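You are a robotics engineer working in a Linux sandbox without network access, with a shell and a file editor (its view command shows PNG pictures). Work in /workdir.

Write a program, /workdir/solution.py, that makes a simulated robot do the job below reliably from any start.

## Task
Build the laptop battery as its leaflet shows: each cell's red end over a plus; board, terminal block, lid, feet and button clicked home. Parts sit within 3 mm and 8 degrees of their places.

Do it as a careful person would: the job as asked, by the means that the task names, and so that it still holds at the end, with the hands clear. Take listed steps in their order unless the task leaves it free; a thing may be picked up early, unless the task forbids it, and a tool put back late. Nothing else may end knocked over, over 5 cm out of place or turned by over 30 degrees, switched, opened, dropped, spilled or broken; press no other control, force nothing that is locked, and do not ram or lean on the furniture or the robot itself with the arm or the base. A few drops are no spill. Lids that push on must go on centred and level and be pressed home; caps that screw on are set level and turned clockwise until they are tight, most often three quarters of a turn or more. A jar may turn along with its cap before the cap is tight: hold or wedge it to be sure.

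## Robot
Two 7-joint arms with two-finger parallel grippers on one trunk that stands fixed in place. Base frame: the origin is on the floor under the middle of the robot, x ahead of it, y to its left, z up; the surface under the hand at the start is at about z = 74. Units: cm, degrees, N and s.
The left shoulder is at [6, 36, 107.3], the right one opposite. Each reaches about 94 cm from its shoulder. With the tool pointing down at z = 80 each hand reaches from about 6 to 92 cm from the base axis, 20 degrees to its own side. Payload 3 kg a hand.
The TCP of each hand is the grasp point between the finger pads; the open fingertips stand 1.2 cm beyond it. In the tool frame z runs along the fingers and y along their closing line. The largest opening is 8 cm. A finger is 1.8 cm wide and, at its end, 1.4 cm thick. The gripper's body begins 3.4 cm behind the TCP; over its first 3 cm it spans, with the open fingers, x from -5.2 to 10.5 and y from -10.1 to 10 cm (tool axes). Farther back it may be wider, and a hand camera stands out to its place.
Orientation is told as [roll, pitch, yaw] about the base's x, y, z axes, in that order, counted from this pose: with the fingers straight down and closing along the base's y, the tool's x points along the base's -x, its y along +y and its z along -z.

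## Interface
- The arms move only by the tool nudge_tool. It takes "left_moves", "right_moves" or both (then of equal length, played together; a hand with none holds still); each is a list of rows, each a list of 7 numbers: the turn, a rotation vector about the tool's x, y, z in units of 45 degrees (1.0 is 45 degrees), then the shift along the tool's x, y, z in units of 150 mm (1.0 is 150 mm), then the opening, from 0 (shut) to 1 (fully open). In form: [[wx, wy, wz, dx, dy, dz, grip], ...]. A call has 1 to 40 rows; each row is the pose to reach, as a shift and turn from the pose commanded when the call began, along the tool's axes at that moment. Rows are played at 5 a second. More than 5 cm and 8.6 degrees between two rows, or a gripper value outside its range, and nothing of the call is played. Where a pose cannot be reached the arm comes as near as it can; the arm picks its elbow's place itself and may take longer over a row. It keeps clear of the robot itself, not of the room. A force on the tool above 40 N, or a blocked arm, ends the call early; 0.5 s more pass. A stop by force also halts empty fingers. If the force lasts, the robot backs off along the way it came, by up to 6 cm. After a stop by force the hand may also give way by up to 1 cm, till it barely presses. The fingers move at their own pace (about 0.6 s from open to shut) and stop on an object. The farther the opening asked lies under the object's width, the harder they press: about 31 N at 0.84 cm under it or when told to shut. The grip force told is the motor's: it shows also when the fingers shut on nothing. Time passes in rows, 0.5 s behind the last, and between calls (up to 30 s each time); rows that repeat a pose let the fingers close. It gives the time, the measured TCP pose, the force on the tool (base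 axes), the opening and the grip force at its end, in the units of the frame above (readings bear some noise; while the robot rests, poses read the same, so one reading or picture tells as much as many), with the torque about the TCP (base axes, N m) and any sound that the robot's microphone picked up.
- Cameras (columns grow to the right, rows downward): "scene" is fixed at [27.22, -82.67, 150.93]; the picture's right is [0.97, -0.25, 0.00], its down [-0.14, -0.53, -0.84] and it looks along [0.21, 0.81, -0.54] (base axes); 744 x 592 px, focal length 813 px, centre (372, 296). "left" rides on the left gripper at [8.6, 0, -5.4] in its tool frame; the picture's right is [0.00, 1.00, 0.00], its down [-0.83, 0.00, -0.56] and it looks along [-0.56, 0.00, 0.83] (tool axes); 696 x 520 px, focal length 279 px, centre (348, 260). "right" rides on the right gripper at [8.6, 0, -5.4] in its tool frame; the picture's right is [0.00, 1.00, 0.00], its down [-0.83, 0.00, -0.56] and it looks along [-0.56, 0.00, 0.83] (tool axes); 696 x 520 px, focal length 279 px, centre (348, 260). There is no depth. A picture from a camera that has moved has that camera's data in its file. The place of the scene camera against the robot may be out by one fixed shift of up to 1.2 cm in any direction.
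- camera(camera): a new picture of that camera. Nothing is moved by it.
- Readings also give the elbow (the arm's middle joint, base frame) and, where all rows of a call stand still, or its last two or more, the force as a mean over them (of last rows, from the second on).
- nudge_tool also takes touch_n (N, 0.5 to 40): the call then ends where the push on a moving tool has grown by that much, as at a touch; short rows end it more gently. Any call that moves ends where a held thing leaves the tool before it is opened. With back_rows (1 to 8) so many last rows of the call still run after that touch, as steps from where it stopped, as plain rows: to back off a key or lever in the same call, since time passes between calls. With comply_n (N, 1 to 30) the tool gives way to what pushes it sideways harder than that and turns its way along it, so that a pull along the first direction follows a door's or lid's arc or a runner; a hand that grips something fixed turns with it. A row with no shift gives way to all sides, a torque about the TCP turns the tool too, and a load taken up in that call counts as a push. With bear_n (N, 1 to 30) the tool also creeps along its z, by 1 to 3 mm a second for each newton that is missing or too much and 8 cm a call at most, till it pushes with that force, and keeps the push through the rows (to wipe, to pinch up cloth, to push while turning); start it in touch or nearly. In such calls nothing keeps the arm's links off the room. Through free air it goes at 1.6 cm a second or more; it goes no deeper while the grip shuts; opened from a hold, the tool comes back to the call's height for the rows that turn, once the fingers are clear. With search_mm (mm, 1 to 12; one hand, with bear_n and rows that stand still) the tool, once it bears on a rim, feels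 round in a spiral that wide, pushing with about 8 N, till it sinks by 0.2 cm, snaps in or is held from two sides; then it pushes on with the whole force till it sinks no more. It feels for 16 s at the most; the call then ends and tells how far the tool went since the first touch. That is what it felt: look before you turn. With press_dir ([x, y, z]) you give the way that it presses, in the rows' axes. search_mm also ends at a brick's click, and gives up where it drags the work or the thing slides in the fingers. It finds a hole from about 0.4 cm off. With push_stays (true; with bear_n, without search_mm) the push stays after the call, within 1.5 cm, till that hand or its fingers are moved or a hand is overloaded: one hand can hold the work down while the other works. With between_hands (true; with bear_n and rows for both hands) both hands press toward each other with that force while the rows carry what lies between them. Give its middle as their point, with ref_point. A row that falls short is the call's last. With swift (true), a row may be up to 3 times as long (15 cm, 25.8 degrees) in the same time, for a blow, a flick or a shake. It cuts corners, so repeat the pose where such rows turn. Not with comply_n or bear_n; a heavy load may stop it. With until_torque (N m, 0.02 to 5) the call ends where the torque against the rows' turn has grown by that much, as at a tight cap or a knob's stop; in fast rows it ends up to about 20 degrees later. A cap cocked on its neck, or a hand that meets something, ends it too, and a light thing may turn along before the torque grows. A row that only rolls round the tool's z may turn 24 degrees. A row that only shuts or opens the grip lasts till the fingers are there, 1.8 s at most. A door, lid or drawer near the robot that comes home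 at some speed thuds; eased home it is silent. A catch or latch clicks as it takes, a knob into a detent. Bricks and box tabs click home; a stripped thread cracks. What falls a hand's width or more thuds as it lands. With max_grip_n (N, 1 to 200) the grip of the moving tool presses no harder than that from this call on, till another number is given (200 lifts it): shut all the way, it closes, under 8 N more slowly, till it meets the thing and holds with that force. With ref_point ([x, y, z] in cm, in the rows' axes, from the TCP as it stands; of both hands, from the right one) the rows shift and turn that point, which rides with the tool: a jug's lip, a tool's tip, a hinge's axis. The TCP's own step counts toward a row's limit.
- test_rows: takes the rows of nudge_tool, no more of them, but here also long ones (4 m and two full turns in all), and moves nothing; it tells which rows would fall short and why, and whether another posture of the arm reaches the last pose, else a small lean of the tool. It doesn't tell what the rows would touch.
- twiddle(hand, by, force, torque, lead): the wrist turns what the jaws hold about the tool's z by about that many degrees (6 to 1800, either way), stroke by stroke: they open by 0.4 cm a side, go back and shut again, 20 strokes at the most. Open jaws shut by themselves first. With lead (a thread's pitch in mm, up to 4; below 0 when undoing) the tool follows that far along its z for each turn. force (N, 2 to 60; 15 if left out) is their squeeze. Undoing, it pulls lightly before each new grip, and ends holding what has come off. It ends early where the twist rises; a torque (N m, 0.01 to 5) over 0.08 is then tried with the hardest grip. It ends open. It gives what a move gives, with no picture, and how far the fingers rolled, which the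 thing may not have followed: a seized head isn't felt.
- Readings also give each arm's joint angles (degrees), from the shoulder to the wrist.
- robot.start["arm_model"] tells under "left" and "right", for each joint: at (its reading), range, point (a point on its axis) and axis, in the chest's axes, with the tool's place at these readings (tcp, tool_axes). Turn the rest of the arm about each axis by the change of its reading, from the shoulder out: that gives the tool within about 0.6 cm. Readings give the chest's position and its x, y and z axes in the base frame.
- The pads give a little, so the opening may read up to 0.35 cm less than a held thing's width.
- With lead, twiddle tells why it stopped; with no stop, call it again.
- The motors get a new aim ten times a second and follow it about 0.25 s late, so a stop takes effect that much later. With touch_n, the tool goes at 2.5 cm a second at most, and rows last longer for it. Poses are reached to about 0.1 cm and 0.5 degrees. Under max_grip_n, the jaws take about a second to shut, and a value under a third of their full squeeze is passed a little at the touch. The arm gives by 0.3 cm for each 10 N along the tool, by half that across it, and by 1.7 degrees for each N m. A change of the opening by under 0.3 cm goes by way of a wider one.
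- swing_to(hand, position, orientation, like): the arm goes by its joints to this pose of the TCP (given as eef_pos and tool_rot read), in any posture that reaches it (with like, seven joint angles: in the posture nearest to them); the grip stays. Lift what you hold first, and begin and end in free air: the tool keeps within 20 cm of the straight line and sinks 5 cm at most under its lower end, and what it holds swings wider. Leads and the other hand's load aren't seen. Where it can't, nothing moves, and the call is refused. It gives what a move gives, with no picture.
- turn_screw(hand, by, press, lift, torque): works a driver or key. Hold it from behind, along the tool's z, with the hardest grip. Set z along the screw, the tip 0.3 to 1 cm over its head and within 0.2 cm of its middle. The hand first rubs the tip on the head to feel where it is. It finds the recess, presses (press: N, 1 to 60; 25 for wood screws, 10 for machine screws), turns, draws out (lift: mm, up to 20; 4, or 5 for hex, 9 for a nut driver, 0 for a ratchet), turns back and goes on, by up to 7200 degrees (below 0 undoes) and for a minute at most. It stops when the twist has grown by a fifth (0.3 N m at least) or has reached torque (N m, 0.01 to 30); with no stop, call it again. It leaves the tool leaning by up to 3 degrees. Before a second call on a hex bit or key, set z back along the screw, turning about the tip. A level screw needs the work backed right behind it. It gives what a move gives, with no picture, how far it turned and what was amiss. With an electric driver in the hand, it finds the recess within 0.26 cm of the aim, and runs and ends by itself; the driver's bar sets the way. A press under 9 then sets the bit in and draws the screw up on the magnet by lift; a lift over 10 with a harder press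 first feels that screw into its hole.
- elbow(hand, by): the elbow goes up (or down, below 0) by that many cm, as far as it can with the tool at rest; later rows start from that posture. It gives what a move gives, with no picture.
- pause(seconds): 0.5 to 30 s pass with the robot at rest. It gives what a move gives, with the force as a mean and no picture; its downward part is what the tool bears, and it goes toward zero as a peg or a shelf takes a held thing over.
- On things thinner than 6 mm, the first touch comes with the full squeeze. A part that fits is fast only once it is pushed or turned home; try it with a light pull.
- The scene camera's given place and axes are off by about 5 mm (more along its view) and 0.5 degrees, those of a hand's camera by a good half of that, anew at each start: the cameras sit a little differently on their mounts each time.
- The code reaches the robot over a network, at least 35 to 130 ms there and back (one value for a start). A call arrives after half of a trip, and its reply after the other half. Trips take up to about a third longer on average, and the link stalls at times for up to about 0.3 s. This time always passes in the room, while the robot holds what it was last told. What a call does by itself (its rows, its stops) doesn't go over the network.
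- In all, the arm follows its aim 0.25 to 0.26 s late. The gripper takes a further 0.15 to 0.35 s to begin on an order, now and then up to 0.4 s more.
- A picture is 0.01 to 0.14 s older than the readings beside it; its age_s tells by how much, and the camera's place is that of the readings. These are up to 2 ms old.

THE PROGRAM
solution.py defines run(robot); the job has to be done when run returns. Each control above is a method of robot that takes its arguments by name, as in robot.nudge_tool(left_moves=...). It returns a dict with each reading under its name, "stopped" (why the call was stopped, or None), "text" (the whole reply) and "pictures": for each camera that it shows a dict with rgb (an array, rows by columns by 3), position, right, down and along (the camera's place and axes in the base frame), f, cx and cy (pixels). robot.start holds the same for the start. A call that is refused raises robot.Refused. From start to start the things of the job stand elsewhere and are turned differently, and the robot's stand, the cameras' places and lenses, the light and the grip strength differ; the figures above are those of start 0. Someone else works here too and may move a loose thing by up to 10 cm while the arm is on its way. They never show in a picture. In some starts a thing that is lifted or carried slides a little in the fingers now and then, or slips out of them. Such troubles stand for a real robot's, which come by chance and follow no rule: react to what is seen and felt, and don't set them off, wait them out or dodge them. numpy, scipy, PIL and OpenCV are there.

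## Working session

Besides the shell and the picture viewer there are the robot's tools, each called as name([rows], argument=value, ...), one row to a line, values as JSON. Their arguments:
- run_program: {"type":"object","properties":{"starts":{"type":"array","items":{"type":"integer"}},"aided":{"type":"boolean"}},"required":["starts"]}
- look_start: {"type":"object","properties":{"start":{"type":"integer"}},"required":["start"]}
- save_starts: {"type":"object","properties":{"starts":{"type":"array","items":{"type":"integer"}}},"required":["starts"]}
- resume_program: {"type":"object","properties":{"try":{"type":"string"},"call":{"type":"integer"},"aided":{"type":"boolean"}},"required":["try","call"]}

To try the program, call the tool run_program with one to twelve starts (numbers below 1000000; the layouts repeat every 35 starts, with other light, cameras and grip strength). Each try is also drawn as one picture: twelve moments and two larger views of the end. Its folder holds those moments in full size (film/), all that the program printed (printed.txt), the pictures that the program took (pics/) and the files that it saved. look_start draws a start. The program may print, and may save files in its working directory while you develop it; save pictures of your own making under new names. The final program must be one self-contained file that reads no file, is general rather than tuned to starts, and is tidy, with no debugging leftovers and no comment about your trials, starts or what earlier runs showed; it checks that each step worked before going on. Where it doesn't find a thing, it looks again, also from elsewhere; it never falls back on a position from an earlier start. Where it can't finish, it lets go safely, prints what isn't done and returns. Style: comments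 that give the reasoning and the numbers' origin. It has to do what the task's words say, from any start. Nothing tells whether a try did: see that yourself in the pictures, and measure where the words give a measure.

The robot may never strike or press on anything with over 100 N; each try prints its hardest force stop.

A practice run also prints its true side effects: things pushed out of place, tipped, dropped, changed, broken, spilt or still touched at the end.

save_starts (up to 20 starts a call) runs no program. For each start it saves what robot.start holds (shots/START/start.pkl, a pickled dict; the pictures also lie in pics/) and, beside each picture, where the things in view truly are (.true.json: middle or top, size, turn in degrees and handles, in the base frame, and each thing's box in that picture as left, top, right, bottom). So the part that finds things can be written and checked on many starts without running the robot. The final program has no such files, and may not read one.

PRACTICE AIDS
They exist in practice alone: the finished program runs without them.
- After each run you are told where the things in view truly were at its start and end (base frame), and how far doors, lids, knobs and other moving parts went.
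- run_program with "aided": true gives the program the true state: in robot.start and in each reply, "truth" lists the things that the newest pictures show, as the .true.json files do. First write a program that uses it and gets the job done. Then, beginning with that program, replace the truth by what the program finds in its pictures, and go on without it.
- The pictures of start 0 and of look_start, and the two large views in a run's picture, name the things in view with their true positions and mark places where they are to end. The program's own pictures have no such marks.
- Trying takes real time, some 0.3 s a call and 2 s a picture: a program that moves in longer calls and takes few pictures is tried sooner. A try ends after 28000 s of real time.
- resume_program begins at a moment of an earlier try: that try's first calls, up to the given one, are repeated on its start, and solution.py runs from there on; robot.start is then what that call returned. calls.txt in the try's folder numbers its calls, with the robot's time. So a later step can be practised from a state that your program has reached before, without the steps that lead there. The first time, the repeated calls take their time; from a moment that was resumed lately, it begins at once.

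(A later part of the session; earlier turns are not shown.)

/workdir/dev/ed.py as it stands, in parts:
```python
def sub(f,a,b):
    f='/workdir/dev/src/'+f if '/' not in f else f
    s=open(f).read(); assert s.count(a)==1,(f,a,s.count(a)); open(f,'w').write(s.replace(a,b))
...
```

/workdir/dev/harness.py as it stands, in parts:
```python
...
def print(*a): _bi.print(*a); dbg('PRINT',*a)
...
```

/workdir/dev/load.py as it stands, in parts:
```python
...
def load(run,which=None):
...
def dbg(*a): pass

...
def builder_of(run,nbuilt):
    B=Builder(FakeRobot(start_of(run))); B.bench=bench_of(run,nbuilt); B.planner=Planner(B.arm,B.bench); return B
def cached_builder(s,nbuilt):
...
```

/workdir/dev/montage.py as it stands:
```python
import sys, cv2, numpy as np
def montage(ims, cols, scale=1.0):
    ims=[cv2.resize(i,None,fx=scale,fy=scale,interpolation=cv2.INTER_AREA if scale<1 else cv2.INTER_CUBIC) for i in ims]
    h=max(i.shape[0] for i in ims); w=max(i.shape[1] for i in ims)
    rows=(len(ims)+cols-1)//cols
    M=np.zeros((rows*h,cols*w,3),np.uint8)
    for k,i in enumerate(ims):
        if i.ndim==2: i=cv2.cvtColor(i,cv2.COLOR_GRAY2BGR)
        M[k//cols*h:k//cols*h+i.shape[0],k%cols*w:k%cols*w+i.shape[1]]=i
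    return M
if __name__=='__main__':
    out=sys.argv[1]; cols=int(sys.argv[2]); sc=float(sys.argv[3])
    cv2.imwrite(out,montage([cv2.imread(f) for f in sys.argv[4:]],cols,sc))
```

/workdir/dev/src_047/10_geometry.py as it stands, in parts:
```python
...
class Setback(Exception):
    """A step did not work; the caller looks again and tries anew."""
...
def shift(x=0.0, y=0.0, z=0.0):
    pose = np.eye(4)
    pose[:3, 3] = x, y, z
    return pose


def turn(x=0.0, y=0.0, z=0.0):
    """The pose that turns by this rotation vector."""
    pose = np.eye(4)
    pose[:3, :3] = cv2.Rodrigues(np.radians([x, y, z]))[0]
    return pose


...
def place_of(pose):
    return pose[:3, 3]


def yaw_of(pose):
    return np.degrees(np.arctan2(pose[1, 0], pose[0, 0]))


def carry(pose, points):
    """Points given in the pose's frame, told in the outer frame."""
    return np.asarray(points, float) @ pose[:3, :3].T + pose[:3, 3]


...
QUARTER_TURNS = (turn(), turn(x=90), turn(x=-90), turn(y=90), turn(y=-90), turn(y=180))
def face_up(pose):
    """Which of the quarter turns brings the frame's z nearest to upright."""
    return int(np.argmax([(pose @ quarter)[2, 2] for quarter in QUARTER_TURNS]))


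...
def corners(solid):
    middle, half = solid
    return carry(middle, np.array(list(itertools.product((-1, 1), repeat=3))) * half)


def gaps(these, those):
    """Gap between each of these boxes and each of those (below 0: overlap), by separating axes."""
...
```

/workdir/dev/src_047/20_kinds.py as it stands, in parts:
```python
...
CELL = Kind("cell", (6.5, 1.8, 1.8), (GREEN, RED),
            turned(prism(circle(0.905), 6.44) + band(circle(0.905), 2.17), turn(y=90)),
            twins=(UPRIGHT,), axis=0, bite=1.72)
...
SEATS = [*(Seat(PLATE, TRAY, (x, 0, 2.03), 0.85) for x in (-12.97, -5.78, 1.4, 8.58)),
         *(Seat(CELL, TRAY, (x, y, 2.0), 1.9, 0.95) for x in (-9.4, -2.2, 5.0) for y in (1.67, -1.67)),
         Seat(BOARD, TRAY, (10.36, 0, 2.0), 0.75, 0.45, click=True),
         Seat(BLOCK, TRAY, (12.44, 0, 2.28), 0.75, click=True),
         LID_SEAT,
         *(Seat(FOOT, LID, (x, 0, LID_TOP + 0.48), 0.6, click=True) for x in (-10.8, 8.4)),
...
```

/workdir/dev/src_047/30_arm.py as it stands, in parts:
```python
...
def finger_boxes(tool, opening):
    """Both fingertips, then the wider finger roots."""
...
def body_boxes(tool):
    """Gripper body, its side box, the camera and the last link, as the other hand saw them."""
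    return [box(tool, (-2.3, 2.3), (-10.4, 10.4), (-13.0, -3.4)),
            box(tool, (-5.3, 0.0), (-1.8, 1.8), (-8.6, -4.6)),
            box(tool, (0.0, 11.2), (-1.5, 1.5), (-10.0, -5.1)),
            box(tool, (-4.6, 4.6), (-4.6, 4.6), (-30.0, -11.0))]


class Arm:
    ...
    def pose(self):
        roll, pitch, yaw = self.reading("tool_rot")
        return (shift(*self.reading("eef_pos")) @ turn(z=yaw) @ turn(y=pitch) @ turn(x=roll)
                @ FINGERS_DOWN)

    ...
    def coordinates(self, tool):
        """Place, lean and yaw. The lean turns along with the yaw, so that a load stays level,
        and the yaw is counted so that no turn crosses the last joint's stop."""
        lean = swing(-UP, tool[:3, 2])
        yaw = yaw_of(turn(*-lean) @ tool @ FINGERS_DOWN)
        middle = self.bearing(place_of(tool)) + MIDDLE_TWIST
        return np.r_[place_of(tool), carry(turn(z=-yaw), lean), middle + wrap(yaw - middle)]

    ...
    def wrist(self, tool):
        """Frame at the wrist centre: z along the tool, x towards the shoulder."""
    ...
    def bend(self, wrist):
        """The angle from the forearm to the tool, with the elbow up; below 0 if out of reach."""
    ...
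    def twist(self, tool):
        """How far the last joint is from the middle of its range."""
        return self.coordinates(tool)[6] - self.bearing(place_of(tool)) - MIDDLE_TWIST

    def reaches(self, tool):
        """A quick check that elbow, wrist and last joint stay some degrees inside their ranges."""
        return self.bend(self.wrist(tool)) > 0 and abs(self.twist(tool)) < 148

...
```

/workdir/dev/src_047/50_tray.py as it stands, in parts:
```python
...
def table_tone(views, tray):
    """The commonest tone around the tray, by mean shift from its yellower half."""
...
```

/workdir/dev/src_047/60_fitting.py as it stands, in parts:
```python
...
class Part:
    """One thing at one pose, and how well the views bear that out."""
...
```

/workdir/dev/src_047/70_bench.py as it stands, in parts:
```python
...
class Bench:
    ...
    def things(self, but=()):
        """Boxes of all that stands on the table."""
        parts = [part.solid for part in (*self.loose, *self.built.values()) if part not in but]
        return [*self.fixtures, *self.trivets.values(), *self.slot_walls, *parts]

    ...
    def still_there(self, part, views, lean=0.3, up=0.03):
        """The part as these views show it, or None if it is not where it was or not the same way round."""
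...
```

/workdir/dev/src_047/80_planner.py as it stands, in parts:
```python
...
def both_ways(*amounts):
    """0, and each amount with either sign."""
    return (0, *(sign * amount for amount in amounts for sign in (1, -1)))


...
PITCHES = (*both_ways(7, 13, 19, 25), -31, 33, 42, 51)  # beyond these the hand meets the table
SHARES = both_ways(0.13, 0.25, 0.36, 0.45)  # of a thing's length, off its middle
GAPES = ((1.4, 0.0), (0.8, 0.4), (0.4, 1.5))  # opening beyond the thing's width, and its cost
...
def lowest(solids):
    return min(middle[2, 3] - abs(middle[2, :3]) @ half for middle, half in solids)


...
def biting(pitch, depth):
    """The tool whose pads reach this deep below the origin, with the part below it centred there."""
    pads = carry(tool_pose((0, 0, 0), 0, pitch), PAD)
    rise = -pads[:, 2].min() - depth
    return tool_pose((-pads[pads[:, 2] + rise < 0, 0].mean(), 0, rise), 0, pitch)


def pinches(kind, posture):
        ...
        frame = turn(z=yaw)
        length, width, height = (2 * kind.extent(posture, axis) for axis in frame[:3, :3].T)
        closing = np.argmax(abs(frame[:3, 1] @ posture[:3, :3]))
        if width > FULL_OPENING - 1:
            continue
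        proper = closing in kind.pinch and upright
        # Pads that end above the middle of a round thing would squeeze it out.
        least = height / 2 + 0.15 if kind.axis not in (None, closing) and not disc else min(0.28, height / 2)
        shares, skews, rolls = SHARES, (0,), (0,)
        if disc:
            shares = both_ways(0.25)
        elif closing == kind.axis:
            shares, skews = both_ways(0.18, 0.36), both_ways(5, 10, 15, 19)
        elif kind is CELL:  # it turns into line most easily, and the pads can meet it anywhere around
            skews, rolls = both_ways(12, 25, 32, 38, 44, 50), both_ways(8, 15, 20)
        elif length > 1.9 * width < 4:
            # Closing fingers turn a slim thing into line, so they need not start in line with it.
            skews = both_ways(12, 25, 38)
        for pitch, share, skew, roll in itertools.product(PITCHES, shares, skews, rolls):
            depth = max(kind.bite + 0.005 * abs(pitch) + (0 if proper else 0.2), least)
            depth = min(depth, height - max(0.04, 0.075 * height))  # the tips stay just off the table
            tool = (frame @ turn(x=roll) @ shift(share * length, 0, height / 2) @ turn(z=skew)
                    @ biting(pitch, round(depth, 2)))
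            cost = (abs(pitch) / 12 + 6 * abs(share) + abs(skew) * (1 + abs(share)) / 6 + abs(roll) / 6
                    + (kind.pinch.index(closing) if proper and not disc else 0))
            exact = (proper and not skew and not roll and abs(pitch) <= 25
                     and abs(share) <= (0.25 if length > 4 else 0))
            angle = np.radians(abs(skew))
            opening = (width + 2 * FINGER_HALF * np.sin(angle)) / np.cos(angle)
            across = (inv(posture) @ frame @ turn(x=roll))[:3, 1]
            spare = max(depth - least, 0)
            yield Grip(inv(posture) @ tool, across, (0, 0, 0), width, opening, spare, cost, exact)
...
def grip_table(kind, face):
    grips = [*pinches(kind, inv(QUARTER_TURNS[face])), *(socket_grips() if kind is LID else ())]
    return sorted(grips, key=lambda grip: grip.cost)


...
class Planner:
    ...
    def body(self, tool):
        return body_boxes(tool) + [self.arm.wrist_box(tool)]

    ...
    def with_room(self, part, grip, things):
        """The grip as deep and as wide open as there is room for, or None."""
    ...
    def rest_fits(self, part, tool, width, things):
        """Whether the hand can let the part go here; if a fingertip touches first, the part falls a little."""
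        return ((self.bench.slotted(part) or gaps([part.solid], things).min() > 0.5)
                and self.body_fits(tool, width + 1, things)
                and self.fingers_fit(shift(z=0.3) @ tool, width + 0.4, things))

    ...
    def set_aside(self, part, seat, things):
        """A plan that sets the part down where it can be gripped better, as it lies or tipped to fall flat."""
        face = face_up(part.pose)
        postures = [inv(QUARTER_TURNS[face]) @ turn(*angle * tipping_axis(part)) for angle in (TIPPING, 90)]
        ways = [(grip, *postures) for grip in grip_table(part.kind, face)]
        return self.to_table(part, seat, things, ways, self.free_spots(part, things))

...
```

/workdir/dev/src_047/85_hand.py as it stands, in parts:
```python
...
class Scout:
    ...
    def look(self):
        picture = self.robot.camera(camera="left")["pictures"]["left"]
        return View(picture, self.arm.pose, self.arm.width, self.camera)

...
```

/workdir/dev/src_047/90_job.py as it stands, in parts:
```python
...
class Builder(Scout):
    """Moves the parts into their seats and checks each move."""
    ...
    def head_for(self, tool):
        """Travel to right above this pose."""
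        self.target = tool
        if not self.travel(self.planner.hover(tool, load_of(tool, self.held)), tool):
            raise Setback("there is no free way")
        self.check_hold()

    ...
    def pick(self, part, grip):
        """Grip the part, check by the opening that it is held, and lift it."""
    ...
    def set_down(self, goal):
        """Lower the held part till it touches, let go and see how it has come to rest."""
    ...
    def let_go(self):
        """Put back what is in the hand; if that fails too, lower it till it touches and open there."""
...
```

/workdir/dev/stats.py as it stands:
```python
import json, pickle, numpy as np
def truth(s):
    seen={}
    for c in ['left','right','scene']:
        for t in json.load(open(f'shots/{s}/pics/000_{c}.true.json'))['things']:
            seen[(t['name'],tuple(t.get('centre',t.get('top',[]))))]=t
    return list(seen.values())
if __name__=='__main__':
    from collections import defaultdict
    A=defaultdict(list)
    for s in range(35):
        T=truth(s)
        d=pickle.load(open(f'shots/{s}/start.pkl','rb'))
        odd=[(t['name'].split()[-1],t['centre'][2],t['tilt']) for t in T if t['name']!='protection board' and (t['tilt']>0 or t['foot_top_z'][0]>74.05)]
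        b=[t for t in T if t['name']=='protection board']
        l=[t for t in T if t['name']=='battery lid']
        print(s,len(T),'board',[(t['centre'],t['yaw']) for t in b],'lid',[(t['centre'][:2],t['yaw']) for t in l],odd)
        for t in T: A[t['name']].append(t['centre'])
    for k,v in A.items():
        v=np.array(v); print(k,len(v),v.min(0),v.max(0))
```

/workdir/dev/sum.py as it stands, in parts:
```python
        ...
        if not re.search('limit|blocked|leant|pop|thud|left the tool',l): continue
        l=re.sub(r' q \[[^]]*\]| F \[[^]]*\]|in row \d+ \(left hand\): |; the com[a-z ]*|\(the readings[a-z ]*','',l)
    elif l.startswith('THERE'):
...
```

```bash
cd /workdir && cp dev/final_047.py solution.py; for s in 225 178 111 109; do echo == $s; grep -n "^EXAMINED cell\|^PLAN cell\|PRINT\|INJECT\|thud\|REAL" runs/048_start$s/log.txt | cut -c1-150 | awk '!/no way to grip/ || !n++' | tail -42 | awk 'NR<=42' | cut -c1-140 | uniq -f3 | (if [ $s = 225 -o $s = 178 ]; then grep -v "^[0-9]*:PLAN" | head -12; else tail -40; fi); done
```

```text
== 225
58:INJECT contact plate 0.48
61:PRINT Looking again, as the hand did not arrive (the held thing left the tool).
93:PRINT Looking again, as the fingers did not close on the contact plate.
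131:PRINT Looking again, as the hand did not arrive (stopped in row 13 (left hand): the held thing left the tool; the commanded pose is now 
345:INJECT contact plate 0.01
348:PRINT Looking again, as the hand did not arrive (the held thing left the tool).
531:INJECT cell 0.75
534:PRINT Looking again, as the hand did not arrive (the held thing left the tool).
549:EXAMINED cell [62.14 50.89 78.89] 0.0
573:EXAMINED cell [65.65 36.69 78.21] 0.32 [65.41 34.78 77.45] [ 0.   -0.07  1.  ] 0.42
623:EXAMINED cell [74.54 64.54 74.91] 0.75 [74.53 64.52 74.9 ] [-0.  0.  1.] 0.73
633:EXAMINED cell [62.63 51.21 74.93] 0.74 [62.61 51.21 74.9 ] [0. 0. 1.] 0.78
== 178
85:INJECT contact plate 0.46
88:PRINT Looking again, as the hand did not arrive (the held thing left the tool).
121:INJECT contact plate 0.02
124:PRINT Looking again, as the hand did not arrive (the held thing left the tool).
346:INJECT cell 0.8
349:PRINT Looking again, as the hand did not arrive (the held thing left the tool).
364:EXAMINED cell [75.21 41.   79.38] 0.0
427:EXAMINED cell [73.89 42.07 74.89] 0.62 [73.84 42.11 74.91] [-0.  0.  1.] 0.62
436:EXAMINED cell [66.18 54.36 74.86] 0.57 [66.14 54.36 74.89] [ 0. -0.  1.] 0.69
525:EXAMINED cell [62.22 35.99 74.9 ] 0.0 [62.24 36.02 74.88] [0. 0. 1.] 0.69
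586:EXAMINED cell [71.21 36.   74.94] 0.0 [71.17 35.98 74.9 ] [-0. -0.  1.] 0.68
615:PRINT Looking again, as there is no way to grip a cell.
== 111
1230:EXAMINED cell [61.77 19.79 78.25] 0.34 [65.   18.74 78.03] [0.   0.17 0.99] 0.36
1281:EXAMINED cell [65.06 18.54 77.32] 0.32 [65.38 18.83 77.43] [-0.    0.09  1.  ] 0.42
1291:EXAMINED cell [61.73 18.3  78.07] 0.32 [61.93 18.37 77.91] [ 0.   -0.03  1.  ] 0.32
1292:PLAN cell False 4.88 [ 85.94  39.06  75.87   8.07 -12.97   0.   -98.98] 1.8
1305:PRINT Looking again, as there is no free way.
1326:EXAMINED cell [86.01 39.05 74.92] 0.0 [85.91 39.06 74.92] [0. 0. 1.] 0.7
1385:EXAMINED cell [65.01 18.28 77.95] 0.31 [65.37 18.26 77.58] [0.   0.06 1.  ] 0.33
1426:PLAN cell False 4.88 [ 85.83  39.15  75.87   8.07 -12.97   0.   -98.42] 1.8
1436:PRINT Looking again, as there is no free way.
1455:EXAMINED cell [85.94 39.07 74.91] 0.0 [85.96 39.15 74.88] [0. 0. 1.] 0.67
1513:EXAMINED cell [65.11 17.32 77.33] 0.3 [65.39 17.47 77.45] [-0.   -0.12  0.99] 0.37
1564:EXAMINED cell [65.08 18.54 77.3 ] 0.34 [65.43 18.54 77.46] [ 0.   -0.09  1.  ] 0.38
1575:EXAMINED cell [61.76 17.97 78.02] 0.34 [61.92 18.28 77.94] [-0.   -0.01  1.  ] 0.34
1576:PLAN cell False 4.88 [ 85.88  39.24  75.83   8.07 -12.97   0.   -98.88] 1.8
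1605:EXAMINED cell [ 54.2  -10.72  74.88] 0.0 [ 54.17 -10.66  74.92] [-0.  0.  1.] 0.68
1606:PLAN cell True 0.39 [ 54.17 -10.66  75.4    0.    -0.06   0.   -38.33] 1.8
1665:EXAMINED cell [62.07 18.85 78.19] 0.63 [62.04 18.8  77.81] [-0.   -0.04  1.  ] 0.34
1677:EXAMINED cell [65.08 18.81 77.99] 0.6 [65.38 17.6  77.54] [ 0.01 -0.15  0.99] 0.4
1727:EXAMINED cell [64.97 10.5  77.4 ] 0.41 [65.31 10.28 77.3 ] [ 0.   -0.02  1.  ] 0.34
1739:EXAMINED cell [61.91 17.42 77.4 ] 0.38 [61.95 17.24 77.84] [-0.   -0.02  1.  ] 0.31
1749:EXAMINED cell [64.99 18.68 77.99] 0.29 [65.32 18.34 77.94] [ 0. -0.  1.] 0.38
1799:EXAMINED cell [64.79 10.55 77.49] 0.4 [65.27 10.44 77.44] [0.   0.05 1.  ] 0.31
1810:EXAMINED cell [64.79 11.7  77.52] 0.38 [65.22 11.44 77.36] [-0.   -0.01  1.  ] 0.38
1820:EXAMINED cell [61.73 19.77 78.08] 0.36 [62.02 17.68 77.46] [-0.   -0.11  0.99] 0.39
1830:EXAMINED cell [61.73 18.79 78.08] 0.33 [62.02 17.62 77.52] [-0.   -0.11  0.99] 0.38
1855:EXAMINED cell [64.27 12.74 77.78] 0.55
1905:EXAMINED cell [61.83 18.57 77.57] 0.39 [62.12 18.74 77.52] [0.   0.03 1.  ] 0.35
1915:EXAMINED cell [63.87 10.49 77.51] 0.33
1925:EXAMINED cell [64.82 18.07 78.17] 0.33 [62.26 18.7  77.48] [-0.    0.02  1.  ] 0.39
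1975:EXAMINED cell [61.73 19.9  78.09] 0.35 [65.03 24.36 77.47] [ 0.   -0.09  1.  ] 0.34
1986:EXAMINED cell [64.84 12.05 77.44] 0.35 [65.33 12.14 77.44] [-0.   -0.03  1.  ] 0.32
1996:EXAMINED cell [65.09 18.54 77.3 ] 0.35 [65.36 18.81 77.45] [-0.    0.09  1.  ] 0.4
2024:EXAMINED cell [63.1  26.79 77.88] 0.31
2074:EXAMINED cell [65.01 10.53 77.34] 0.44 [65.3  10.63 77.42] [-0.    0.13  0.99] 0.33
2084:EXAMINED cell [61.87 18.59 77.63] 0.41 [61.98 18.62 77.7 ] [0.   0.05 1.  ] 0.34
2094:EXAMINED cell [64.98 18.72 78.19] 0.29 [65.33 18.33 78.02] [ 0.   -0.01  1.  ] 0.39
2143:EXAMINED cell [61.72 18.46 78.09] 0.33 [62.09 17.61 77.45] [-0.   -0.11  0.99] 0.33
2154:EXAMINED cell [65.08 18.55 77.3 ] 0.33 [65.37 17.6  77.44] [-0.   -0.14  0.99] 0.44
2156:PRINT Not built in: cell, board, terminal block, lid, foot, foot, button.
2157:REAL 2560 cpu 278
== 109
126:PRINT Looking again, as there is no free way.
202:PRINT Looking again, as the fingers did not close on the contact plate.
269:INJECT contact plate 0.72
272:PRINT Looking again, as the hand did not arrive (the held thing left the tool).
431:PLAN cell True 0.7 [61.74 23.11 75.37 -0.    0.02  0.   36.16] 1.8
442:PRINT Looking again, as the hand did not arrive (stopped in row 2 (left hand): the held thing left the tool; the commanded pose is now t
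469:EXAMINED cell [61.32 23.14 74.89] 0.72 [61.31 23.11 74.9 ] [-0. -0.  1.] 0.75
470:PLAN cell True 0.91 [61.31 23.11 75.38 -0.   -0.03  0.   38.47] 1.8
499:PLAN cell True 3.53 [ 70.61  41.54  75.47   0.     7.01   0.   -49.06] 1.8
536:PLAN cell True 4.56 [ 38.47  48.16  75.68   0.   -25.04   0.    85.43] 1.8
539:PRINT Looking again, as there is no free way.
549:PLAN cell True 7.33 [53.17 33.42 76.06  0.    6.98  0.   10.79] 1.8
583:PLAN cell False 1.58 [ 29.07  22.55  75.6    0.01  19.     0.   -13.17] 6.5
611:EXAMINED cell [39.05 -7.57 74.96] 0.0 [38.99 -7.46 74.9 ] [0. 0. 1.] 0.74
612:PLAN cell True 0.29 [  38.99   -7.46   75.38    0.     -0.01    0.   -103.44] 1.8
644:PLAN cell False 2.08 [  28.71   38.94   75.69    0.01  -25.      0.   -176.75] 6.5
673:EXAMINED cell [39.19 -7.57 74.93] 0.0 [39.25 -7.57 74.89] [ 0. -0.  1.] 0.76
674:PLAN cell True 1.34 [  39.25   -7.57   75.37   -0.     -0.      0.   -236.54] 1.8
707:PLAN cell False 9.27 [ 38.78  49.79  76.07  15.27 -18.59   0.    82.91] 1.8
718:INJECT cell 0.52
720:  . 521 t913  [38.89, 37.5, 80.81] [15.7, -17.7, 61.3] F [0.3, 1.0, -0.4] w 0.0 q [98, 46, -70, 159, 52, 33, 40] e 11  {'heard': 'thud'}
721:PRINT Looking again, as the hand did not arrive (the held thing left the tool).
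738:EXAMINED cell [47.46 25.25 77.51] 0.24 [47.04 25.08 77.32] [0.01 0.09 1.  ] 0.34
791:EXAMINED cell [46.81 18.08 78.21] 0.38 [46.99 18.08 78.22] [0.   0.01 1.  ] 0.31
849:EXAMINED cell [46.71 27.32 77.34] 0.3
860:EXAMINED cell [49.5  27.23 78.15] 0.26
911:EXAMINED cell [46.8  18.68 78.14] 0.37 [47.01 17.49 77.35] [-0.   -0.05  1.  ] 0.35
964:EXAMINED cell [50.11 18.54 77.22] 0.31 [50.36 18.73 77.52] [0.   0.13 0.99] 0.35
974:EXAMINED cell [49.67 19.7  78.11] 0.29 [50.31 17.59 77.6 ] [0. 0. 1.] 0.36
1001:EXAMINED cell [51.17 12.28 77.48] 0.47
1011:EXAMINED cell [51.16 11.07 77.49] 0.39
1021:EXAMINED cell [48.7  24.62 78.18] 0.25
1072:EXAMINED cell [46.78 18.51 77.67] 0.4 [46.98 18.68 77.42] [0.   0.04 1.  ] 0.34
1124:EXAMINED cell [49.77 11.62 77.57] 0.36
1149:EXAMINED cell [51.13 10.43 77.4 ] 0.52
1159:EXAMINED cell [51.22 19.09 77.37] 0.35 [50.52 17.55 77.47] [ 0.   -0.1   0.99] 0.36
1212:EXAMINED cell [50.   18.38 77.53] 0.35 [50.33 17.49 77.36] [ 0.   -0.09  1.  ] 0.34
1266:EXAMINED cell [46.73 19.76 77.68] 0.36
1268:PRINT Not built in: cell, board, terminal block, lid, foot, foot, button.
1269:REAL 1712 cpu 149
```

```bash
cd /workdir && f() { sed -n "$2,$3p" runs/048_start$1/log.txt | grep -v ' pic [0-9]*$' | grep -v '^THERE' | sed -E 's/ q \[[^]]*\] e -?[0-9]+//; s/in row ([0-9]+) \(left hand\): /r\1 /; s/the force on the tool changed by as much as was asked/TOUCH/; s/; the com[a-z ]*//; s/\{.touch_n.: ([0-9.]*)\}/T\1/; s/, / /g' | cut -c1-160; }; f 225 516 541; echo; f 178 332 356; echo; grep -n "INJECT\|PRINT\|thud" runs/048_start111/log.txt | cut -c1-150 | head -20
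```

```text
  . 390 t680  [65.34 34.98 79.35] [0.0 0.1 -89.8] F [-0.1 0.3 0.3] w 0.0   
  . 391 t684 T4.0 [65.47 34.92 78.13] [0.0 0.1 -89.8] F [-0.1 0.6 0.4] w 0.0 r17 TOUCH|  cell [-0.  -0.1  2.1] tilt 0
FINGERTIP cell -0.01 0
  . 392 t685  [65.42 34.89 79.27] [-0.1 0.1 -90.3] F [0.8 -0.9 0.4] w 0.0   
PLAN cell True 1.41 [  62.27   50.91   76.01    0.01    0.42    0.   -122.72] 1.8
  . 393 t688  [62.37 51.13 79.38] [-0.1 0.3 -122.7] F [0.1 -0.1 -0.4] w 3.23   
     truth battery cell [62.2 50.9 75.4] uvz [-25.34  -1.56   1.4 ] yaw -123.0 tilt 11 tool [-0.31 -0.01  3.98] held 
  . 395 t689 T8.0 [62.03 50.76 78.31] [-0.1 0.3 -122.7] F [-0.1 -0.1 -0.1] w 3.23   
  . 396 t690  [62.16 50.9 78.2] [0.0 0.8 -123.2] F [-0.2 0.8 -0.3] w 3.23   
  . 397 t694 T4.0 [62.28 50.82 76.34] [0.0 0.8 -122.7] F [0.4 0.7 0.0] w 3.23   |  cell [ 0.  -0.1  0.9] tilt 11
  . 398 t696 T4.0 [62.23 50.91 76.03] [0.0 0.8 -122.7] F [-0.1 -1.0 -0.8] w 3.23   |  cell [-0.  -0.   0.6] tilt 11
  . 399 t698  [62.29 50.8 76.05] [0.0 0.7 -122.7] F [-0.1 0.3 0.6] w 1.7   |  cell [ 0.1 -0.   0.7] tilt 13
  . 400 t699  [61.98 50.82 79.77] [0.0 0.8 -122.7] F [-1.0 -0.1 -1.1] w 1.7   |  cell [ 0.1 -0.   0.7] tilt 13
INJECT cell 0.75
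  . 401 t702  [62.33 38.88 79.69] [0.4 0.0 -98.5] F [-0.1 0.6 0.4] w 2.3   
  . 402 t703  [62.33 38.91 79.7] [0.4 0.0 -98.5] F [0.0 0.0 0.2] w 1.68   
PRINT Looking again as the hand did not arrive (the held thing left the tool).
  . 403 t706  [62.09 50.87 79.64] [-0.2 0.6 -122.4] F [-0.5 -0.3 -0.1] w 1.67   
  . 404 t707 T2.0 [62.12 50.86 79.62] [-0.1 0.5 -122.4] F [0.4 -0.8 -0.9] w 1.67 r3 TOUCH
  . 405 t709  [62.16 51.02 79.62] [-0.1 0.5 -122.9] F [0.3 0.3 0.7] w 2.43   
  . 406 t710  [62.13 50.94 81.49] [-0.1 0.5 -122.9] F [-0.3 0.2 0.2] w 2.43   
  . 407 t712  [55.01 39.62 88.13] [0.0 25.1 -122.9] F [0.0 -1.2 -0.7] w 8.0   
  . 409 t714  [64.82 40.49 89.23] [-0.2 12.3 -122.7] F [0.2 0.7 0.0] w 8.0   

FINGERTIP cell -0.0 0
  . 246 t432  [70.43 24.93 79.29] [-0.1 0.1 -90.2] F [-0.2 -0.3 -1.1] w 0.0   
PLAN cell True 0.78 [ 75.11  41.11  76.01   0.01  -4.48   0.   -54.31] 1.8
  . 247 t435  [62.4 15.8 90.99] [-0.1 0.1 -90.2] F [-0.6 1.1 -0.1] w 3.19   
  . 248 t437 {'hand': 'left' 'like': [39.0 22.0 -20.0 116.0 11.0 44.0 -78.0]} [62.43 15.81 91.97] [-0.1 0.0 -90.1] F [-0.4 -0.8 0.1] w 3.19   
  . 249 t439  [75.15 41.18 79.52] [-0.1 -4.4 -54.4] F [-0.8 0.2 -0.5] w 3.19   
     truth battery cell [75.1 41.1 75.4] uvz [-25.58   6.29   1.41] yaw -54.0 tilt 2 tool [ 0.28 -0.08  4.11] held 
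  . 251 t441 T8.0 [75.1 41.03 78.43] [0.0 -4.4 -54.5] F [-1.1 0.9 -0.5] w 3.19   
  . 252 t445 T4.0 [75.13 41.07 76.54] [0.0 -4.4 -54.5] F [-0.8 0.4 -1.3] w 3.19   |  cell [ 0.1 -0.   1.1] tilt 2
  . 253 t447 T4.0 [75.07 41.1 76.01] [0.0 -4.4 -55.0] F [0.4 0.1 -0.1] w 3.19   |  cell [0.  0.  0.6] tilt 2
  . 254 t449  [75.07 41.11 76.01] [0.0 -4.3 -55.0] F [0.2 0.3 0.5] w 1.74   |  cell [0.  0.  0.6] tilt 2
  . 255 t450  [75.1 41.06 79.72] [0.0 -4.3 -55.0] F [-0.1 -0.2 0.0] w 1.74   |  cell [-0.  -0.   0.6] tilt 2
INJECT cell 0.8
  . 256 t453  [68.28 27.41 79.61] [0.0 -6.4 -84.7] F [0.3 1.1 0.3] w 2.34   
  . 257 t454  [68.28 27.41 79.62] [0.0 -6.4 -84.7] F [-0.2 0.4 0.5] w 1.72   
PRINT Looking again as the hand did not arrive (the held thing left the tool).
  . 258 t458  [75.18 40.96 79.93] [0.0 -4.7 -54.7] F [0.6 -4.0 3.9] w 1.7   
  . 259 t459 T2.0 [75.18 41.04 79.99] [0.1 -4.6 -54.7] F [0.8 -2.5 2.0] w 1.7 r3 TOUCH
  . 260 t460  [75.1 41.09 79.89] [0.1 -4.6 -54.8] F [-0.6 -0.4 0.0] w 2.5   
  . 261 t462  [75.09 41.11 81.32] [0.1 -4.6 -54.8] F [-1.0 0.1 -0.2] w 2.5   
  . 262 t464  [80.25 29.02 88.48] [-0.2 25.4 -84.6] F [-0.3 0.0 0.2] w 8.0   
     truth battery cell [81.3 30.  74.9] uvz [-14.5   12.53   0.91] yaw 170.0 tilt 0 tool [-5.03  1.18 12.64] held 

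58:INJECT contact plate 0.7
61:PRINT Looking again, as the hand did not arrive (the held thing left the tool).
305:INJECT cell 0.11
307:  . 233 t422  [49.62, 41.1, 79.55] [-0.2, -7.0, -128.0] F [0.2, 0.8, -0.2] w 0.03 q [9, 18, -14, 144, 23, 25, -154] e 35  {'heard': 'thud'} 
308:PRINT Looking again, as the hand did not arrive (the held thing left the tool).
419:PRINT Looking again, as the cell is no longer where it was.
718:PRINT Looking again, as there is no free way.
878:PRINT Looking again, as the fingers did not close on the cell.
1015:PRINT Looking again, as the cell is no longer where it was.
1163:PRINT Looking again, as the fingers did not close on the cell.
1305:PRINT Looking again, as there is no free way.
1436:PRINT Looking again, as there is no free way.
2156:PRINT Not built in: cell, board, terminal block, lid, foot, foot, button.
```

```bash
cd /workdir && cat > /tmp/p3.py <<'E'
exec(open('dev/load.py').read())
from collections import Counter
for s,x,y,yaw in ((225,74.53,64.52,-11),(178,66.14,54.36,167)):
    B=builder_of('runs/048_start%d'%s,9); b=B.bench; P=B.planner
    q=Part(CELL,shift(x,y,74.9)@turn(z=yaw)); b.loose=[q]; things=b.things(but=[q])
    print(s,'uv',carry(inv(b.frame),q.place),'left',b.left,'leaflet',carry(inv(b.frame),corners(b.under_leaflet))[::2,:2].round(1).tolist(),'shoulder',carry(inv(b.frame),B.arm.shoulder))
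    C=Counter(); best=[]
    for g in grip_table(CELL,face_up(q.pose)):
        if g.width<6: continue
        t=q.pose@g.tool
        r=B.arm.reaches(t); G=gaps([*P.body(t),*finger_boxes(t,g.opening+0.4)],b.tall); 
        tb=gaps(P.body(t),[b.table]).min()
        best.append((G.min(),r,np.unravel_index(G.argmin(),G.shape),round(tb,2),B.arm.coordinates(t),round(g.opening,2),round(B.arm.twist(t)),round(B.arm.bend(B.arm.wrist(t)))))
    for e in sorted(best,key=lambda e:-e[0])[:8]: print('  ',round(e[0],2),*e[1:])
E
OMP_NUM_THREADS=1 python /tmp/p3.py; f() { sed -n "$2,$3p" runs/048_start$1/log.txt | grep -v ' pic [0-9]*$' | grep -v '^THERE' | sed -E 's/ q \[[^]]*\] e -?[0-9]+//; s/in row ([0-9]+) \(left hand\): /r\1 /; s/the force on the tool changed by as much as was asked/TOUCH/; s/; the com[a-z ]*//; s/\{.touch_n.: ([0-9.]*)\}/T\1/; s/, / /g' | cut -c1-160; }; f 111 292 308; grep -n "^EXAMINED cell\|^PLAN cell" runs/048_start111/log.txt | sed -n 1,22p | cut -c1-130
```

```text
225 uv [-38.98  10.74   0.9 ] left -40.40548589722265 leaflet [[-28.4, 20.9], [-25.4, 50.8], [13.3, 16.7], [16.4, 46.5]] shoulder [-10.33 -57.71  33.3 ]
   0.03 True (np.int64(1), np.int64(0)) 0.27 [ 74.4   63.71  75.67   0.   -31.     0.    89.  ] 6.92 112 47
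   -0.07 True (np.int64(1), np.int64(0)) 0.27 [ 74.42  63.71  75.67  -0.   -31.     0.    94.  ] 7.21 117 51
   -0.12 True (np.int64(1), np.int64(0)) 0.27 [ 74.39  63.71  75.67  -0.   -31.     0.    84.  ] 6.68 107 43
   -0.18 True (np.int64(1), np.int64(0)) 0.27 [ 74.43  63.72  75.67   0.   -31.     0.    98.  ] 7.49 121 55
   -0.25 True (np.int64(1), np.int64(0)) 0.27 [ 74.37  63.72  75.67   0.   -31.     0.    79.  ] 6.5 102 38
   -0.29 True (np.int64(1), np.int64(0)) 0.27 [ 74.47  64.03  75.67   0.   -31.     0.    89.  ] 6.92 112 47
   -0.39 True (np.int64(1), np.int64(0)) 0.27 [ 74.48  64.03  75.67  -0.   -31.     0.    94.  ] 7.21 117 51
   -0.44 True (np.int64(1), np.int64(0)) 0.27 [ 74.45  64.03  75.67  -0.   -31.     0.    84.  ] 6.68 107 43
178 uv [-38.8   -2.72   0.91] left -40.45754747793945 leaflet [[-17.8, 23.4], [-16.6, 53.4], [24.2, 21.8], [25.3, 51.8]] shoulder [-20.21 -62.78  33.33]
   0.21 True (np.int64(1), np.int64(0)) 0.28 [ 66.    53.56  75.67   0.   -31.     0.    92.  ] 7.21 121 40
   0.2 True (np.int64(1), np.int64(0)) 0.28 [ 65.99  53.56  75.67  -0.   -31.     0.    87.  ] 6.92 116 35
   0.1 True (np.int64(1), np.int64(0)) 0.28 [ 66.01  53.56  75.67  -0.   -31.     0.    96.  ] 7.49 125 43
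   0.06 True (np.int64(1), np.int64(0)) 0.28 [ 65.97  53.56  75.67   0.   -31.     0.    82.  ] 6.68 111 31
   -0.07 True (np.int64(1), np.int64(0)) 0.28 [ 65.96  53.56  75.67  -0.   -31.     0.    77.  ] 6.5 106 27
   -0.1 True (np.int64(1), np.int64(0)) 0.28 [ 66.07  53.87  75.67   0.   -31.     0.    92.  ] 7.21 120 40
   -0.12 True (np.int64(1), np.int64(0)) 0.28 [ 66.06  53.87  75.67  -0.   -31.     0.    87.  ] 6.92 115 35
   -0.22 True (np.int64(1), np.int64(0)) 0.28 [ 66.08  53.88  75.67  -0.   -31.     0.    96.  ] 7.49 124 43
  . 221 t401  [57.73 15.25 91.06] [-0.1 0.0 -89.9] F [-0.1 0.5 0.7] w 3.21   
  . 222 t403 {'hand': 'left' 'like': [41.0 15.0 -20.0 126.0 8.0 40.0 -74.0]} [57.71 15.22 92.06] [-0.1 -0.1 -90.0] F [-1.1 -0.1 -0.5] w 3.21   
  . 223 t406  [47.85 43.36 79.51] [-0.1 -6.9 -132.7] F [-0.4 0.1 -0.2] w 3.21   
     truth battery cell [48.5 43.8 74.9] uvz [-28.21 -15.26   0.88] yaw -133.0 tilt 54 tool [1.31 0.19 4.48] held 
  . 225 t408 T8.0 [48.1 43.3 77.86] [-0.1 -7.0 -133.1] F [-0.7 -0.4 0.5] w 3.21   
  . 226 t409  [48.1 43.23 77.85] [0.1 -7.4 -133.2] F [0.2 0.2 0.7] w 3.21   
  . 227 t410  [47.98 43.25 77.85] [0.1 -7.4 -133.2] F [-0.4 0.4 -0.4] w 3.21   
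  . 228 t414 T4.0 [48.08 43.26 76.04] [-0.2 -7.0 -133.2] F [0.5 -0.2 0.5] w 3.21   |  cell [ 0.8 -0.1  1. ] tilt 54
  . 229 t416 T4.0 [48.03 43.3 75.45] [-0.1 -7.0 -133.2] F [0.1 -0.3 0.7] w 3.21   |  cell [0.7 0.  0.5] tilt 54
  . 230 t418  [48.03 43.3 75.43] [-0.1 -7.0 -133.2] F [-0.4 0.3 0.1] w 1.73   |  cell [0.7 0.  0.4] tilt 55
  . 231 t419  [47.99 43.3 79.52] [-0.1 -7.0 -133.2] F [-0.6 -0.7 -0.4] w 1.73   |  cell [ 0.8 -0.   0.4] tilt 55
INJECT cell 0.11
  . 232 t420  [49.63 41.09 79.55] [-0.2 -7.0 -128.0] F [0.3 0.1 -0.2] w 2.32   
  . 233 t422  [49.62 41.1 79.55] [-0.2 -7.0 -128.0] F [0.2 0.8 -0.2] w 0.03  {'heard': 'thud'} 
PRINT Looking again as the hand did not arrive (the held thing left the tool).
260:PLAN cell True 1.37 [ 44.98  29.5   75.43  -0.     0.04   0.   -68.1 ] 1.8
291:PLAN cell True 1.6 [  48.02   43.3    75.52   -0.     -7.07    0.   -132.98] 1.8
325:EXAMINED cell [64.66 26.19 77.22] 0.62
334:EXAMINED cell [64.35 27.19 78.07] 0.34
414:PLAN cell False 0.58 [73.28 49.84 75.5   0.05 -7.    0.   74.31] 6.5
440:EXAMINED cell [79.31 51.66 74.89] 0.77 [79.28 51.64 74.92] [-0.  0.  1.] 0.73
530:EXAMINED cell [64.73 26.74 77.64] 0.33
531:PLAN cell False 1.08 [ 63.59  50.32  75.56   0.02 -13.     0.    90.8 ] 6.5
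559:EXAMINED cell [ 52.7  -10.65  74.87] 0.0 [ 52.62 -10.68  74.93] [ 0. -0.  1.] 0.76
560:PLAN cell True 1.72 [ 52.62 -10.68  75.41  -0.     0.06   0.   -89.15] 1.8
594:PLAN cell False 1.08 [ 79.34  33.73  75.58   0.02 -13.     0.   -17.55] 6.5
622:EXAMINED cell [ 54.15 -10.66  74.87] 0.0 [ 54.25 -10.64  74.92] [0. 0. 1.] 0.68
623:PLAN cell True 0.46 [  54.25  -10.64   75.4    -0.     -0.01    0.   -107.21] 1.8
654:PLAN cell False 1.58 [ 79.25  51.53  75.63  -0.01 -19.     0.    73.98] 6.5
683:EXAMINED cell [ 54.23 -10.72  75.1 ] 0.0 [ 54.35 -10.59  74.88] [ 0. -0.  1.] 0.75
684:PLAN cell True 1.25 [  54.35  -10.59   75.36   -0.     -0.04    0.   -225.72] 1.8
717:PLAN cell False 3.79 [ 85.95  38.98  75.7    8.    -0.05   0.   -98.07] 1.8
747:EXAMINED cell [64.76 26.1  77.6 ] 0.56
797:EXAMINED cell [65.13 17.31 77.36] 0.32 [65.38 17.5  77.44] [ 0.   -0.13  0.99] 0.37
848:EXAMINED cell [61.74 19.89 78.03] 0.35
858:EXAMINED cell [65.11 18.54 77.22] 0.34 [65.39 18.6  77.39] [ 0.   -0.07  1.  ] 0.37
868:EXAMINED cell [64.83 19.96 78.04] 0.3 [65.35 17.63 77.42] [ 0.  -0.1  1. ] 0.47
```

```bash
cd /workdir && python - <<'E'
exec(open('dev/ed.py').read())
sub('80_planner.py','''SHARES = both_ways''','''WALL_PITCHES = (-34, 59)  # these reach a cell at the wall, if its ends are gripped only down to their middles
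SHARES = both_ways''')
sub('80_planner.py','''        shares, skews, rolls = SHARES, (0,), (0,)
''','''        pitches, shares, skews, rolls = PITCHES, SHARES, (0,), (0,)
''')
sub('80_planner.py','''            shares, skews = both_ways(0.18, 0.36), both_ways(5, 10, 15, 19)
''','''            pitches, shares, skews = PITCHES + WALL_PITCHES, both_ways(0.18, 0.36), both_ways(5, 10, 15, 19)
''')
sub('80_planner.py','itertools.product(PITCHES, shares, skews, rolls)','itertools.product(pitches, shares, skews, rolls)')
sub('80_planner.py','''  # the tips stay just off the table
''','''  # the tips stay just off the table
            if pitch in WALL_PITCHES:
                depth = 0.63 * height
''')
E
cat > /tmp/p4.py <<'E'
exec(open('dev/load.py').read())
for p in (-34,-35,57,58,59,60):
    for d in (0.9,1.0,1.13):
        t=shift(z=1.8)@biting(p,d); print(p,d,round(lowest(body_boxes(t)),2),'reach to wall',round(max((corners(s)[:,0]*-np.sign(p)).max() for s in body_boxes(t)+finger_boxes(t,7)),2),end=' | ')
    print()
E
OMP_NUM_THREADS=1 python /tmp/p4.py; OMP_NUM_THREADS=1 python /tmp/p3.py
```

```text
-34 0.9 0.4 reach to wall 1.62 | -34 1.0 0.3 reach to wall 1.6 | -34 1.13 0.17 reach to wall 1.58 | 
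-35 0.9 0.19 reach to wall 1.5 | -35 1.0 0.09 reach to wall 1.47 | -35 1.13 -0.04 reach to wall 1.44 | 
57 0.9 0.39 reach to wall 1.53 | 57 1.0 0.29 reach to wall 1.59 | 57 1.13 0.16 reach to wall 1.62 | 
58 0.9 0.26 reach to wall 1.33 | 58 1.0 0.16 reach to wall 1.36 | 58 1.13 0.03 reach to wall 1.41 | 
59 0.9 0.14 reach to wall 1.25 | 59 1.0 0.04 reach to wall 1.3 | 59 1.13 -0.09 reach to wall 1.34 | 
60 0.9 0.01 reach to wall 1.27 | 60 1.0 -0.09 reach to wall 1.29 | 60 1.13 -0.22 reach to wall 1.35 | 
225 uv [-38.98  10.74   0.9 ] left -40.40548589722265 leaflet [[-28.4, 20.9], [-25.4, 50.8], [13.3, 16.7], [16.4, 46.5]] shoulder [-10.33 -57.71  33.3 ]
   0.64 True (np.int64(5), np.int64(0)) -0.09 [ 74.4   63.7   76.08  -0.    59.     0.   -91.  ] 6.92 -68 54
   0.45 True (np.int64(1), np.int64(0)) 0.17 [ 74.4   63.64  76.2    0.   -34.     0.    89.  ] 6.92 112 47
   0.36 True (np.int64(1), np.int64(0)) 0.17 [ 74.42  63.64  76.2    0.   -34.     0.    94.  ] 7.21 117 52
   0.34 True (np.int64(6), np.int64(0)) -0.09 [ 74.42  63.7   76.08  -0.    59.     0.   -86.  ] 7.21 -63 61
   0.32 True (np.int64(5), np.int64(0)) -0.09 [ 74.46  64.02  76.08  -0.    59.     0.   -91.  ] 6.92 -68 54
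   0.31 True (np.int64(1), np.int64(0)) 0.17 [ 74.38  63.64  76.2   -0.   -34.     0.    84.  ] 6.68 107 42
   0.21 True (np.int64(5), np.int64(0)) -0.09 [ 74.39  63.7   76.08  -0.    59.     0.   -96.  ] 6.68 -73 47
   0.14 True (np.int64(1), np.int64(0)) 0.17 [ 74.46  63.96  76.2    0.   -34.     0.    89.  ] 6.92 112 47
178 uv [-38.8   -2.72   0.91] left -40.45754747793945 leaflet [[-17.8, 23.4], [-16.6, 53.4], [24.2, 21.8], [25.3, 51.8]] shoulder [-20.21 -62.78  33.33]
   0.74 True (np.int64(6), np.int64(0)) -0.08 [ 66.    53.54  76.08  -0.    59.     0.   -88.  ] 7.21 -59 54
   0.7 True (np.int64(5), np.int64(0)) -0.08 [ 65.98  53.54  76.08   0.    59.     0.   -93.  ] 6.92 -64 47
   0.64 True (np.int64(1), np.int64(0)) 0.18 [ 66.    53.48  76.2    0.   -34.     0.    92.  ] 7.21 121 41
   0.62 True (np.int64(1), np.int64(0)) 0.18 [ 65.98  53.48  76.2   -0.   -34.     0.    87.  ] 6.92 116 36
   0.51 True (np.int64(5), np.int64(0)) 0.18 [ 66.02  53.49  76.2   -0.   -34.     0.    96.  ] 7.49 125 44
   0.43 True (np.int64(6), np.int64(0)) 0.18 [ 65.96  53.49  76.2    0.   -34.     0.    82.  ] 6.68 111 32
   0.43 True (np.int64(6), np.int64(0)) -0.08 [ 66.07  53.86  76.08  -0.    59.     0.   -88.  ] 7.21 -60 54
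   0.38 True (np.int64(5), np.int64(0)) -0.08 [ 66.06  53.86  76.08   0.    59.     0.   -93.  ] 6.92 -65 47
```

```bash
cd /workdir && python - <<'E'
exec(open('dev/ed.py').read())
sub('80_planner.py','WALL_PITCHES = (-34, 59)','WALL_PITCHES = (-34, 58)')
sub('80_planner.py','depth = 0.63 * height','depth = 0.55 * height')
sub('80_planner.py','''            pitches, shares, skews = PITCHES + WALL_PITCHES, both_ways(0.18, 0.36), both_ways(5, 10, 15, 19)
''','''            pitches += WALL_PITCHES
            shares, skews = both_ways(0.18, 0.34, 0.46), both_ways(5, 10, 15, 19)
''')
E
cat > /tmp/p5.py <<'E'
exec(open('dev/load.py').read())
k=int(sys.argv[1]); rng=np.random.default_rng(k); t0=time.time()
while time.time()-t0<float(sys.argv[2]):
    s=int(rng.choice(list(pickle.load(open('out/benches.pkl','rb'))))); B=cached_builder(s,9); b=B.bench; P=B.planner
    for _ in range(2):
        a=rng.uniform(-1,1)**3*60; d=3.25*abs(np.sin(np.radians(a)))+0.9*np.cos(np.radians(a))+rng.uniform(0,1)**2
        q=Part(CELL,b.frame@shift(b.left+d,rng.uniform(b.near+5,14),0.9)@turn(z=90+a))
        if gaps([q.solid],b.things()).min()<0: continue
        b.loose.append(q); t=time.time()
        p=P.set_aside(q,SEATS[9],b.things(but=[q]))
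        print(s,'d %.1f a %d v %d'%(d,a,carry(inv(b.frame),q.place)[1]),round(time.time()-t,1),p and (round(p.cost,1),B.arm.coordinates(q.pose@p.grip.tool)[3:].round(),p.grip.width),flush=True)
        b.loose.remove(q)
E
(OMP_NUM_THREADS=1 python /tmp/p5.py 1 50 > /tmp/a1 & OMP_NUM_THREADS=1 python /tmp/p5.py 2 50 > /tmp/a2; wait); cat /tmp/a1 /tmp/a2 | sed 's/np.float64//g; s/array//' | head -60
cat > dev/inject_wall.py <<'E'


# ---- practice only: lays a cell against the wall, then fetches it back ----
def _wbuild(self):
    b, P, arm = self.bench, self.planner, self.arm
    r = np.random.default_rng(int(abs(self.camera.table_tone[0]) * 1e6) % 100000)
    cells = [p for p in b.loose if p.kind is CELL]
    def attempts():
        for _ in range(60):
            a = r.uniform(-8, 8); d = 3.25 * abs(np.sin(np.radians(a))) + 0.95 + r.uniform(0, 0.2)
            for part in cells:
                things = b.things(but=[part]); face = face_up(part.pose)
                for flip in (0, 180):
                    goal = b.frame @ shift(b.left + d, r.uniform(b.near + 8, 10), 0.9) @ turn(z=90 + a + flip) @ inv(QUARTER_TURNS[face])
                    for g in grip_table(CELL, face):
                        if g.width > 6 and g.opening < 6.8 and g.cost > 4.5 and P.rest_fits(Part(CELL, goal), goal @ g.holding, g.width, things):
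                            g = P.with_room(part, g, things)
                            if g: yield part, g, goal
                            break
    for part, g, goal in itertools.islice(attempts(), 4):
        try:
            dbg('WALL', arm.coordinates(part.pose @ g.tool), arm.coordinates(goal @ g.holding))
            arm.opening = g.opening; self.head_for(part.pose @ g.tool); self.pick(part, g)
            self.head_for(goal @ inv(self.held.pose)); self.set_down(goal); break
        except Setback as t:
            print('setup', t); self.target = None; self.let_go()
    q = min((p for p in b.loose if p.kind is CELL), key=lambda p: carry(inv(b.frame), p.place)[0])
    print('at wall', np.round(carry(inv(b.frame), q.place) - (b.left, 0, 0), 2), round(yaw_of(q.pose)))
    for _ in range(5):
        try:
            plan = P.set_aside(q, SEATS[4], b.things(but=[q]))
            if plan is None: print('no plan'); return
            print('plan', round(plan.cost, 1), np.round(arm.coordinates(q.pose @ plan.grip.tool)))
            arm.opening = plan.grip.opening; self.head_for(q.pose @ plan.grip.tool)
            seen = b.still_there(q, [self.look()])
            if seen is None: raise Setback('not seen')
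            q.pose = seen.pose; self.pick(q, plan.grip); self.head_for(plan.goal @ inv(self.held.pose)); self.set_down(plan.goal)
            print('fetched', np.round(b.loose[-1].place - place_of(plan.goal), 2)); return
        except Setback as t:
            print('fetch', t); P.shunned.append(self.target); self.target = None; self.let_go()
Builder.build = _wbuild
E
./mk dev/inject_wall.py
```

```text
16 d 2.9 a 43 v 12 9.7 ((14.6), ([ -0., -13.,   0.,  94.]), (1.8))
16 d 1.3 a -3 v 8 11.1 None
15 d 1.2 a 0 v -18 11.4 None
15 d 1.6 a 7 v -8 2.0 ((6.9), ([ -0.,  58.,   0., -87.]), (6.5))
20 d 1.3 a -3 v -14 10.5 None
20 d 1.0 a 0 v -10 10.7 None
21 d 1.8 a -3 v -16 1.6 ((3.9), ([ -0., -34.,   0.,  86.]), (6.5))
21 d 1.5 a 0 v -13 1.3 ((5.9), ([  0.,  58.,   0., -90.]), (6.5))
29 d 2.9 a -42 v 2 4.1 ((12.6), ([ -7., -23.,   0., 107.]), (1.800000000000001))
29 d 0.9 a 0 v -4 2.3 ((7.6), ([  0.,  58.,   0., -90.]), (6.5))
25 d 1.3 a 0 v 12 1.8 ((6.8), ([  0., -34.,   0.,  95.]), (6.5))
25 d 1.2 a 2 v -12 2.4 ((7.6), ([  0.,  58.,   0., -87.]), (6.5))
25 d 1.3 a -1 v 10 1.9 ((6.9), ([ -0.,  58.,   0., -92.]), (6.5))
25 d 1.6 a 10 v 11 1.5 ((5.6), ([ -0., -34.,   0., 100.]), (6.5))
1 d 1.1 a 3 v -15 10.5 None
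1 d 2.4 a -12 v 3 1.2 ((5.7), ([  0.,  58.,   0., -98.]), (6.5))
16 d 2.4 a 20 v -5 2.4 ((7.3), ([ -0.,  58.,   0., -85.]), (6.5))
16 d 1.3 a 0 v 9 10.9 None
1 d 2.7 a 28 v 8 2.7 ((8.0), ([  0.,  58.,   0., -80.]), (6.5))
1 d 1.4 a 0 v -7 3.1 ((8.8), ([ -0.,  58.,   0., -85.]), (6.5))
20 d 0.9 a 0 v -15 10.4 None
20 d 3.5 a -47 v -4 2.1 ((7.4), ([ -0., -25.,   0., 101.]), (1.800000000000001))
```

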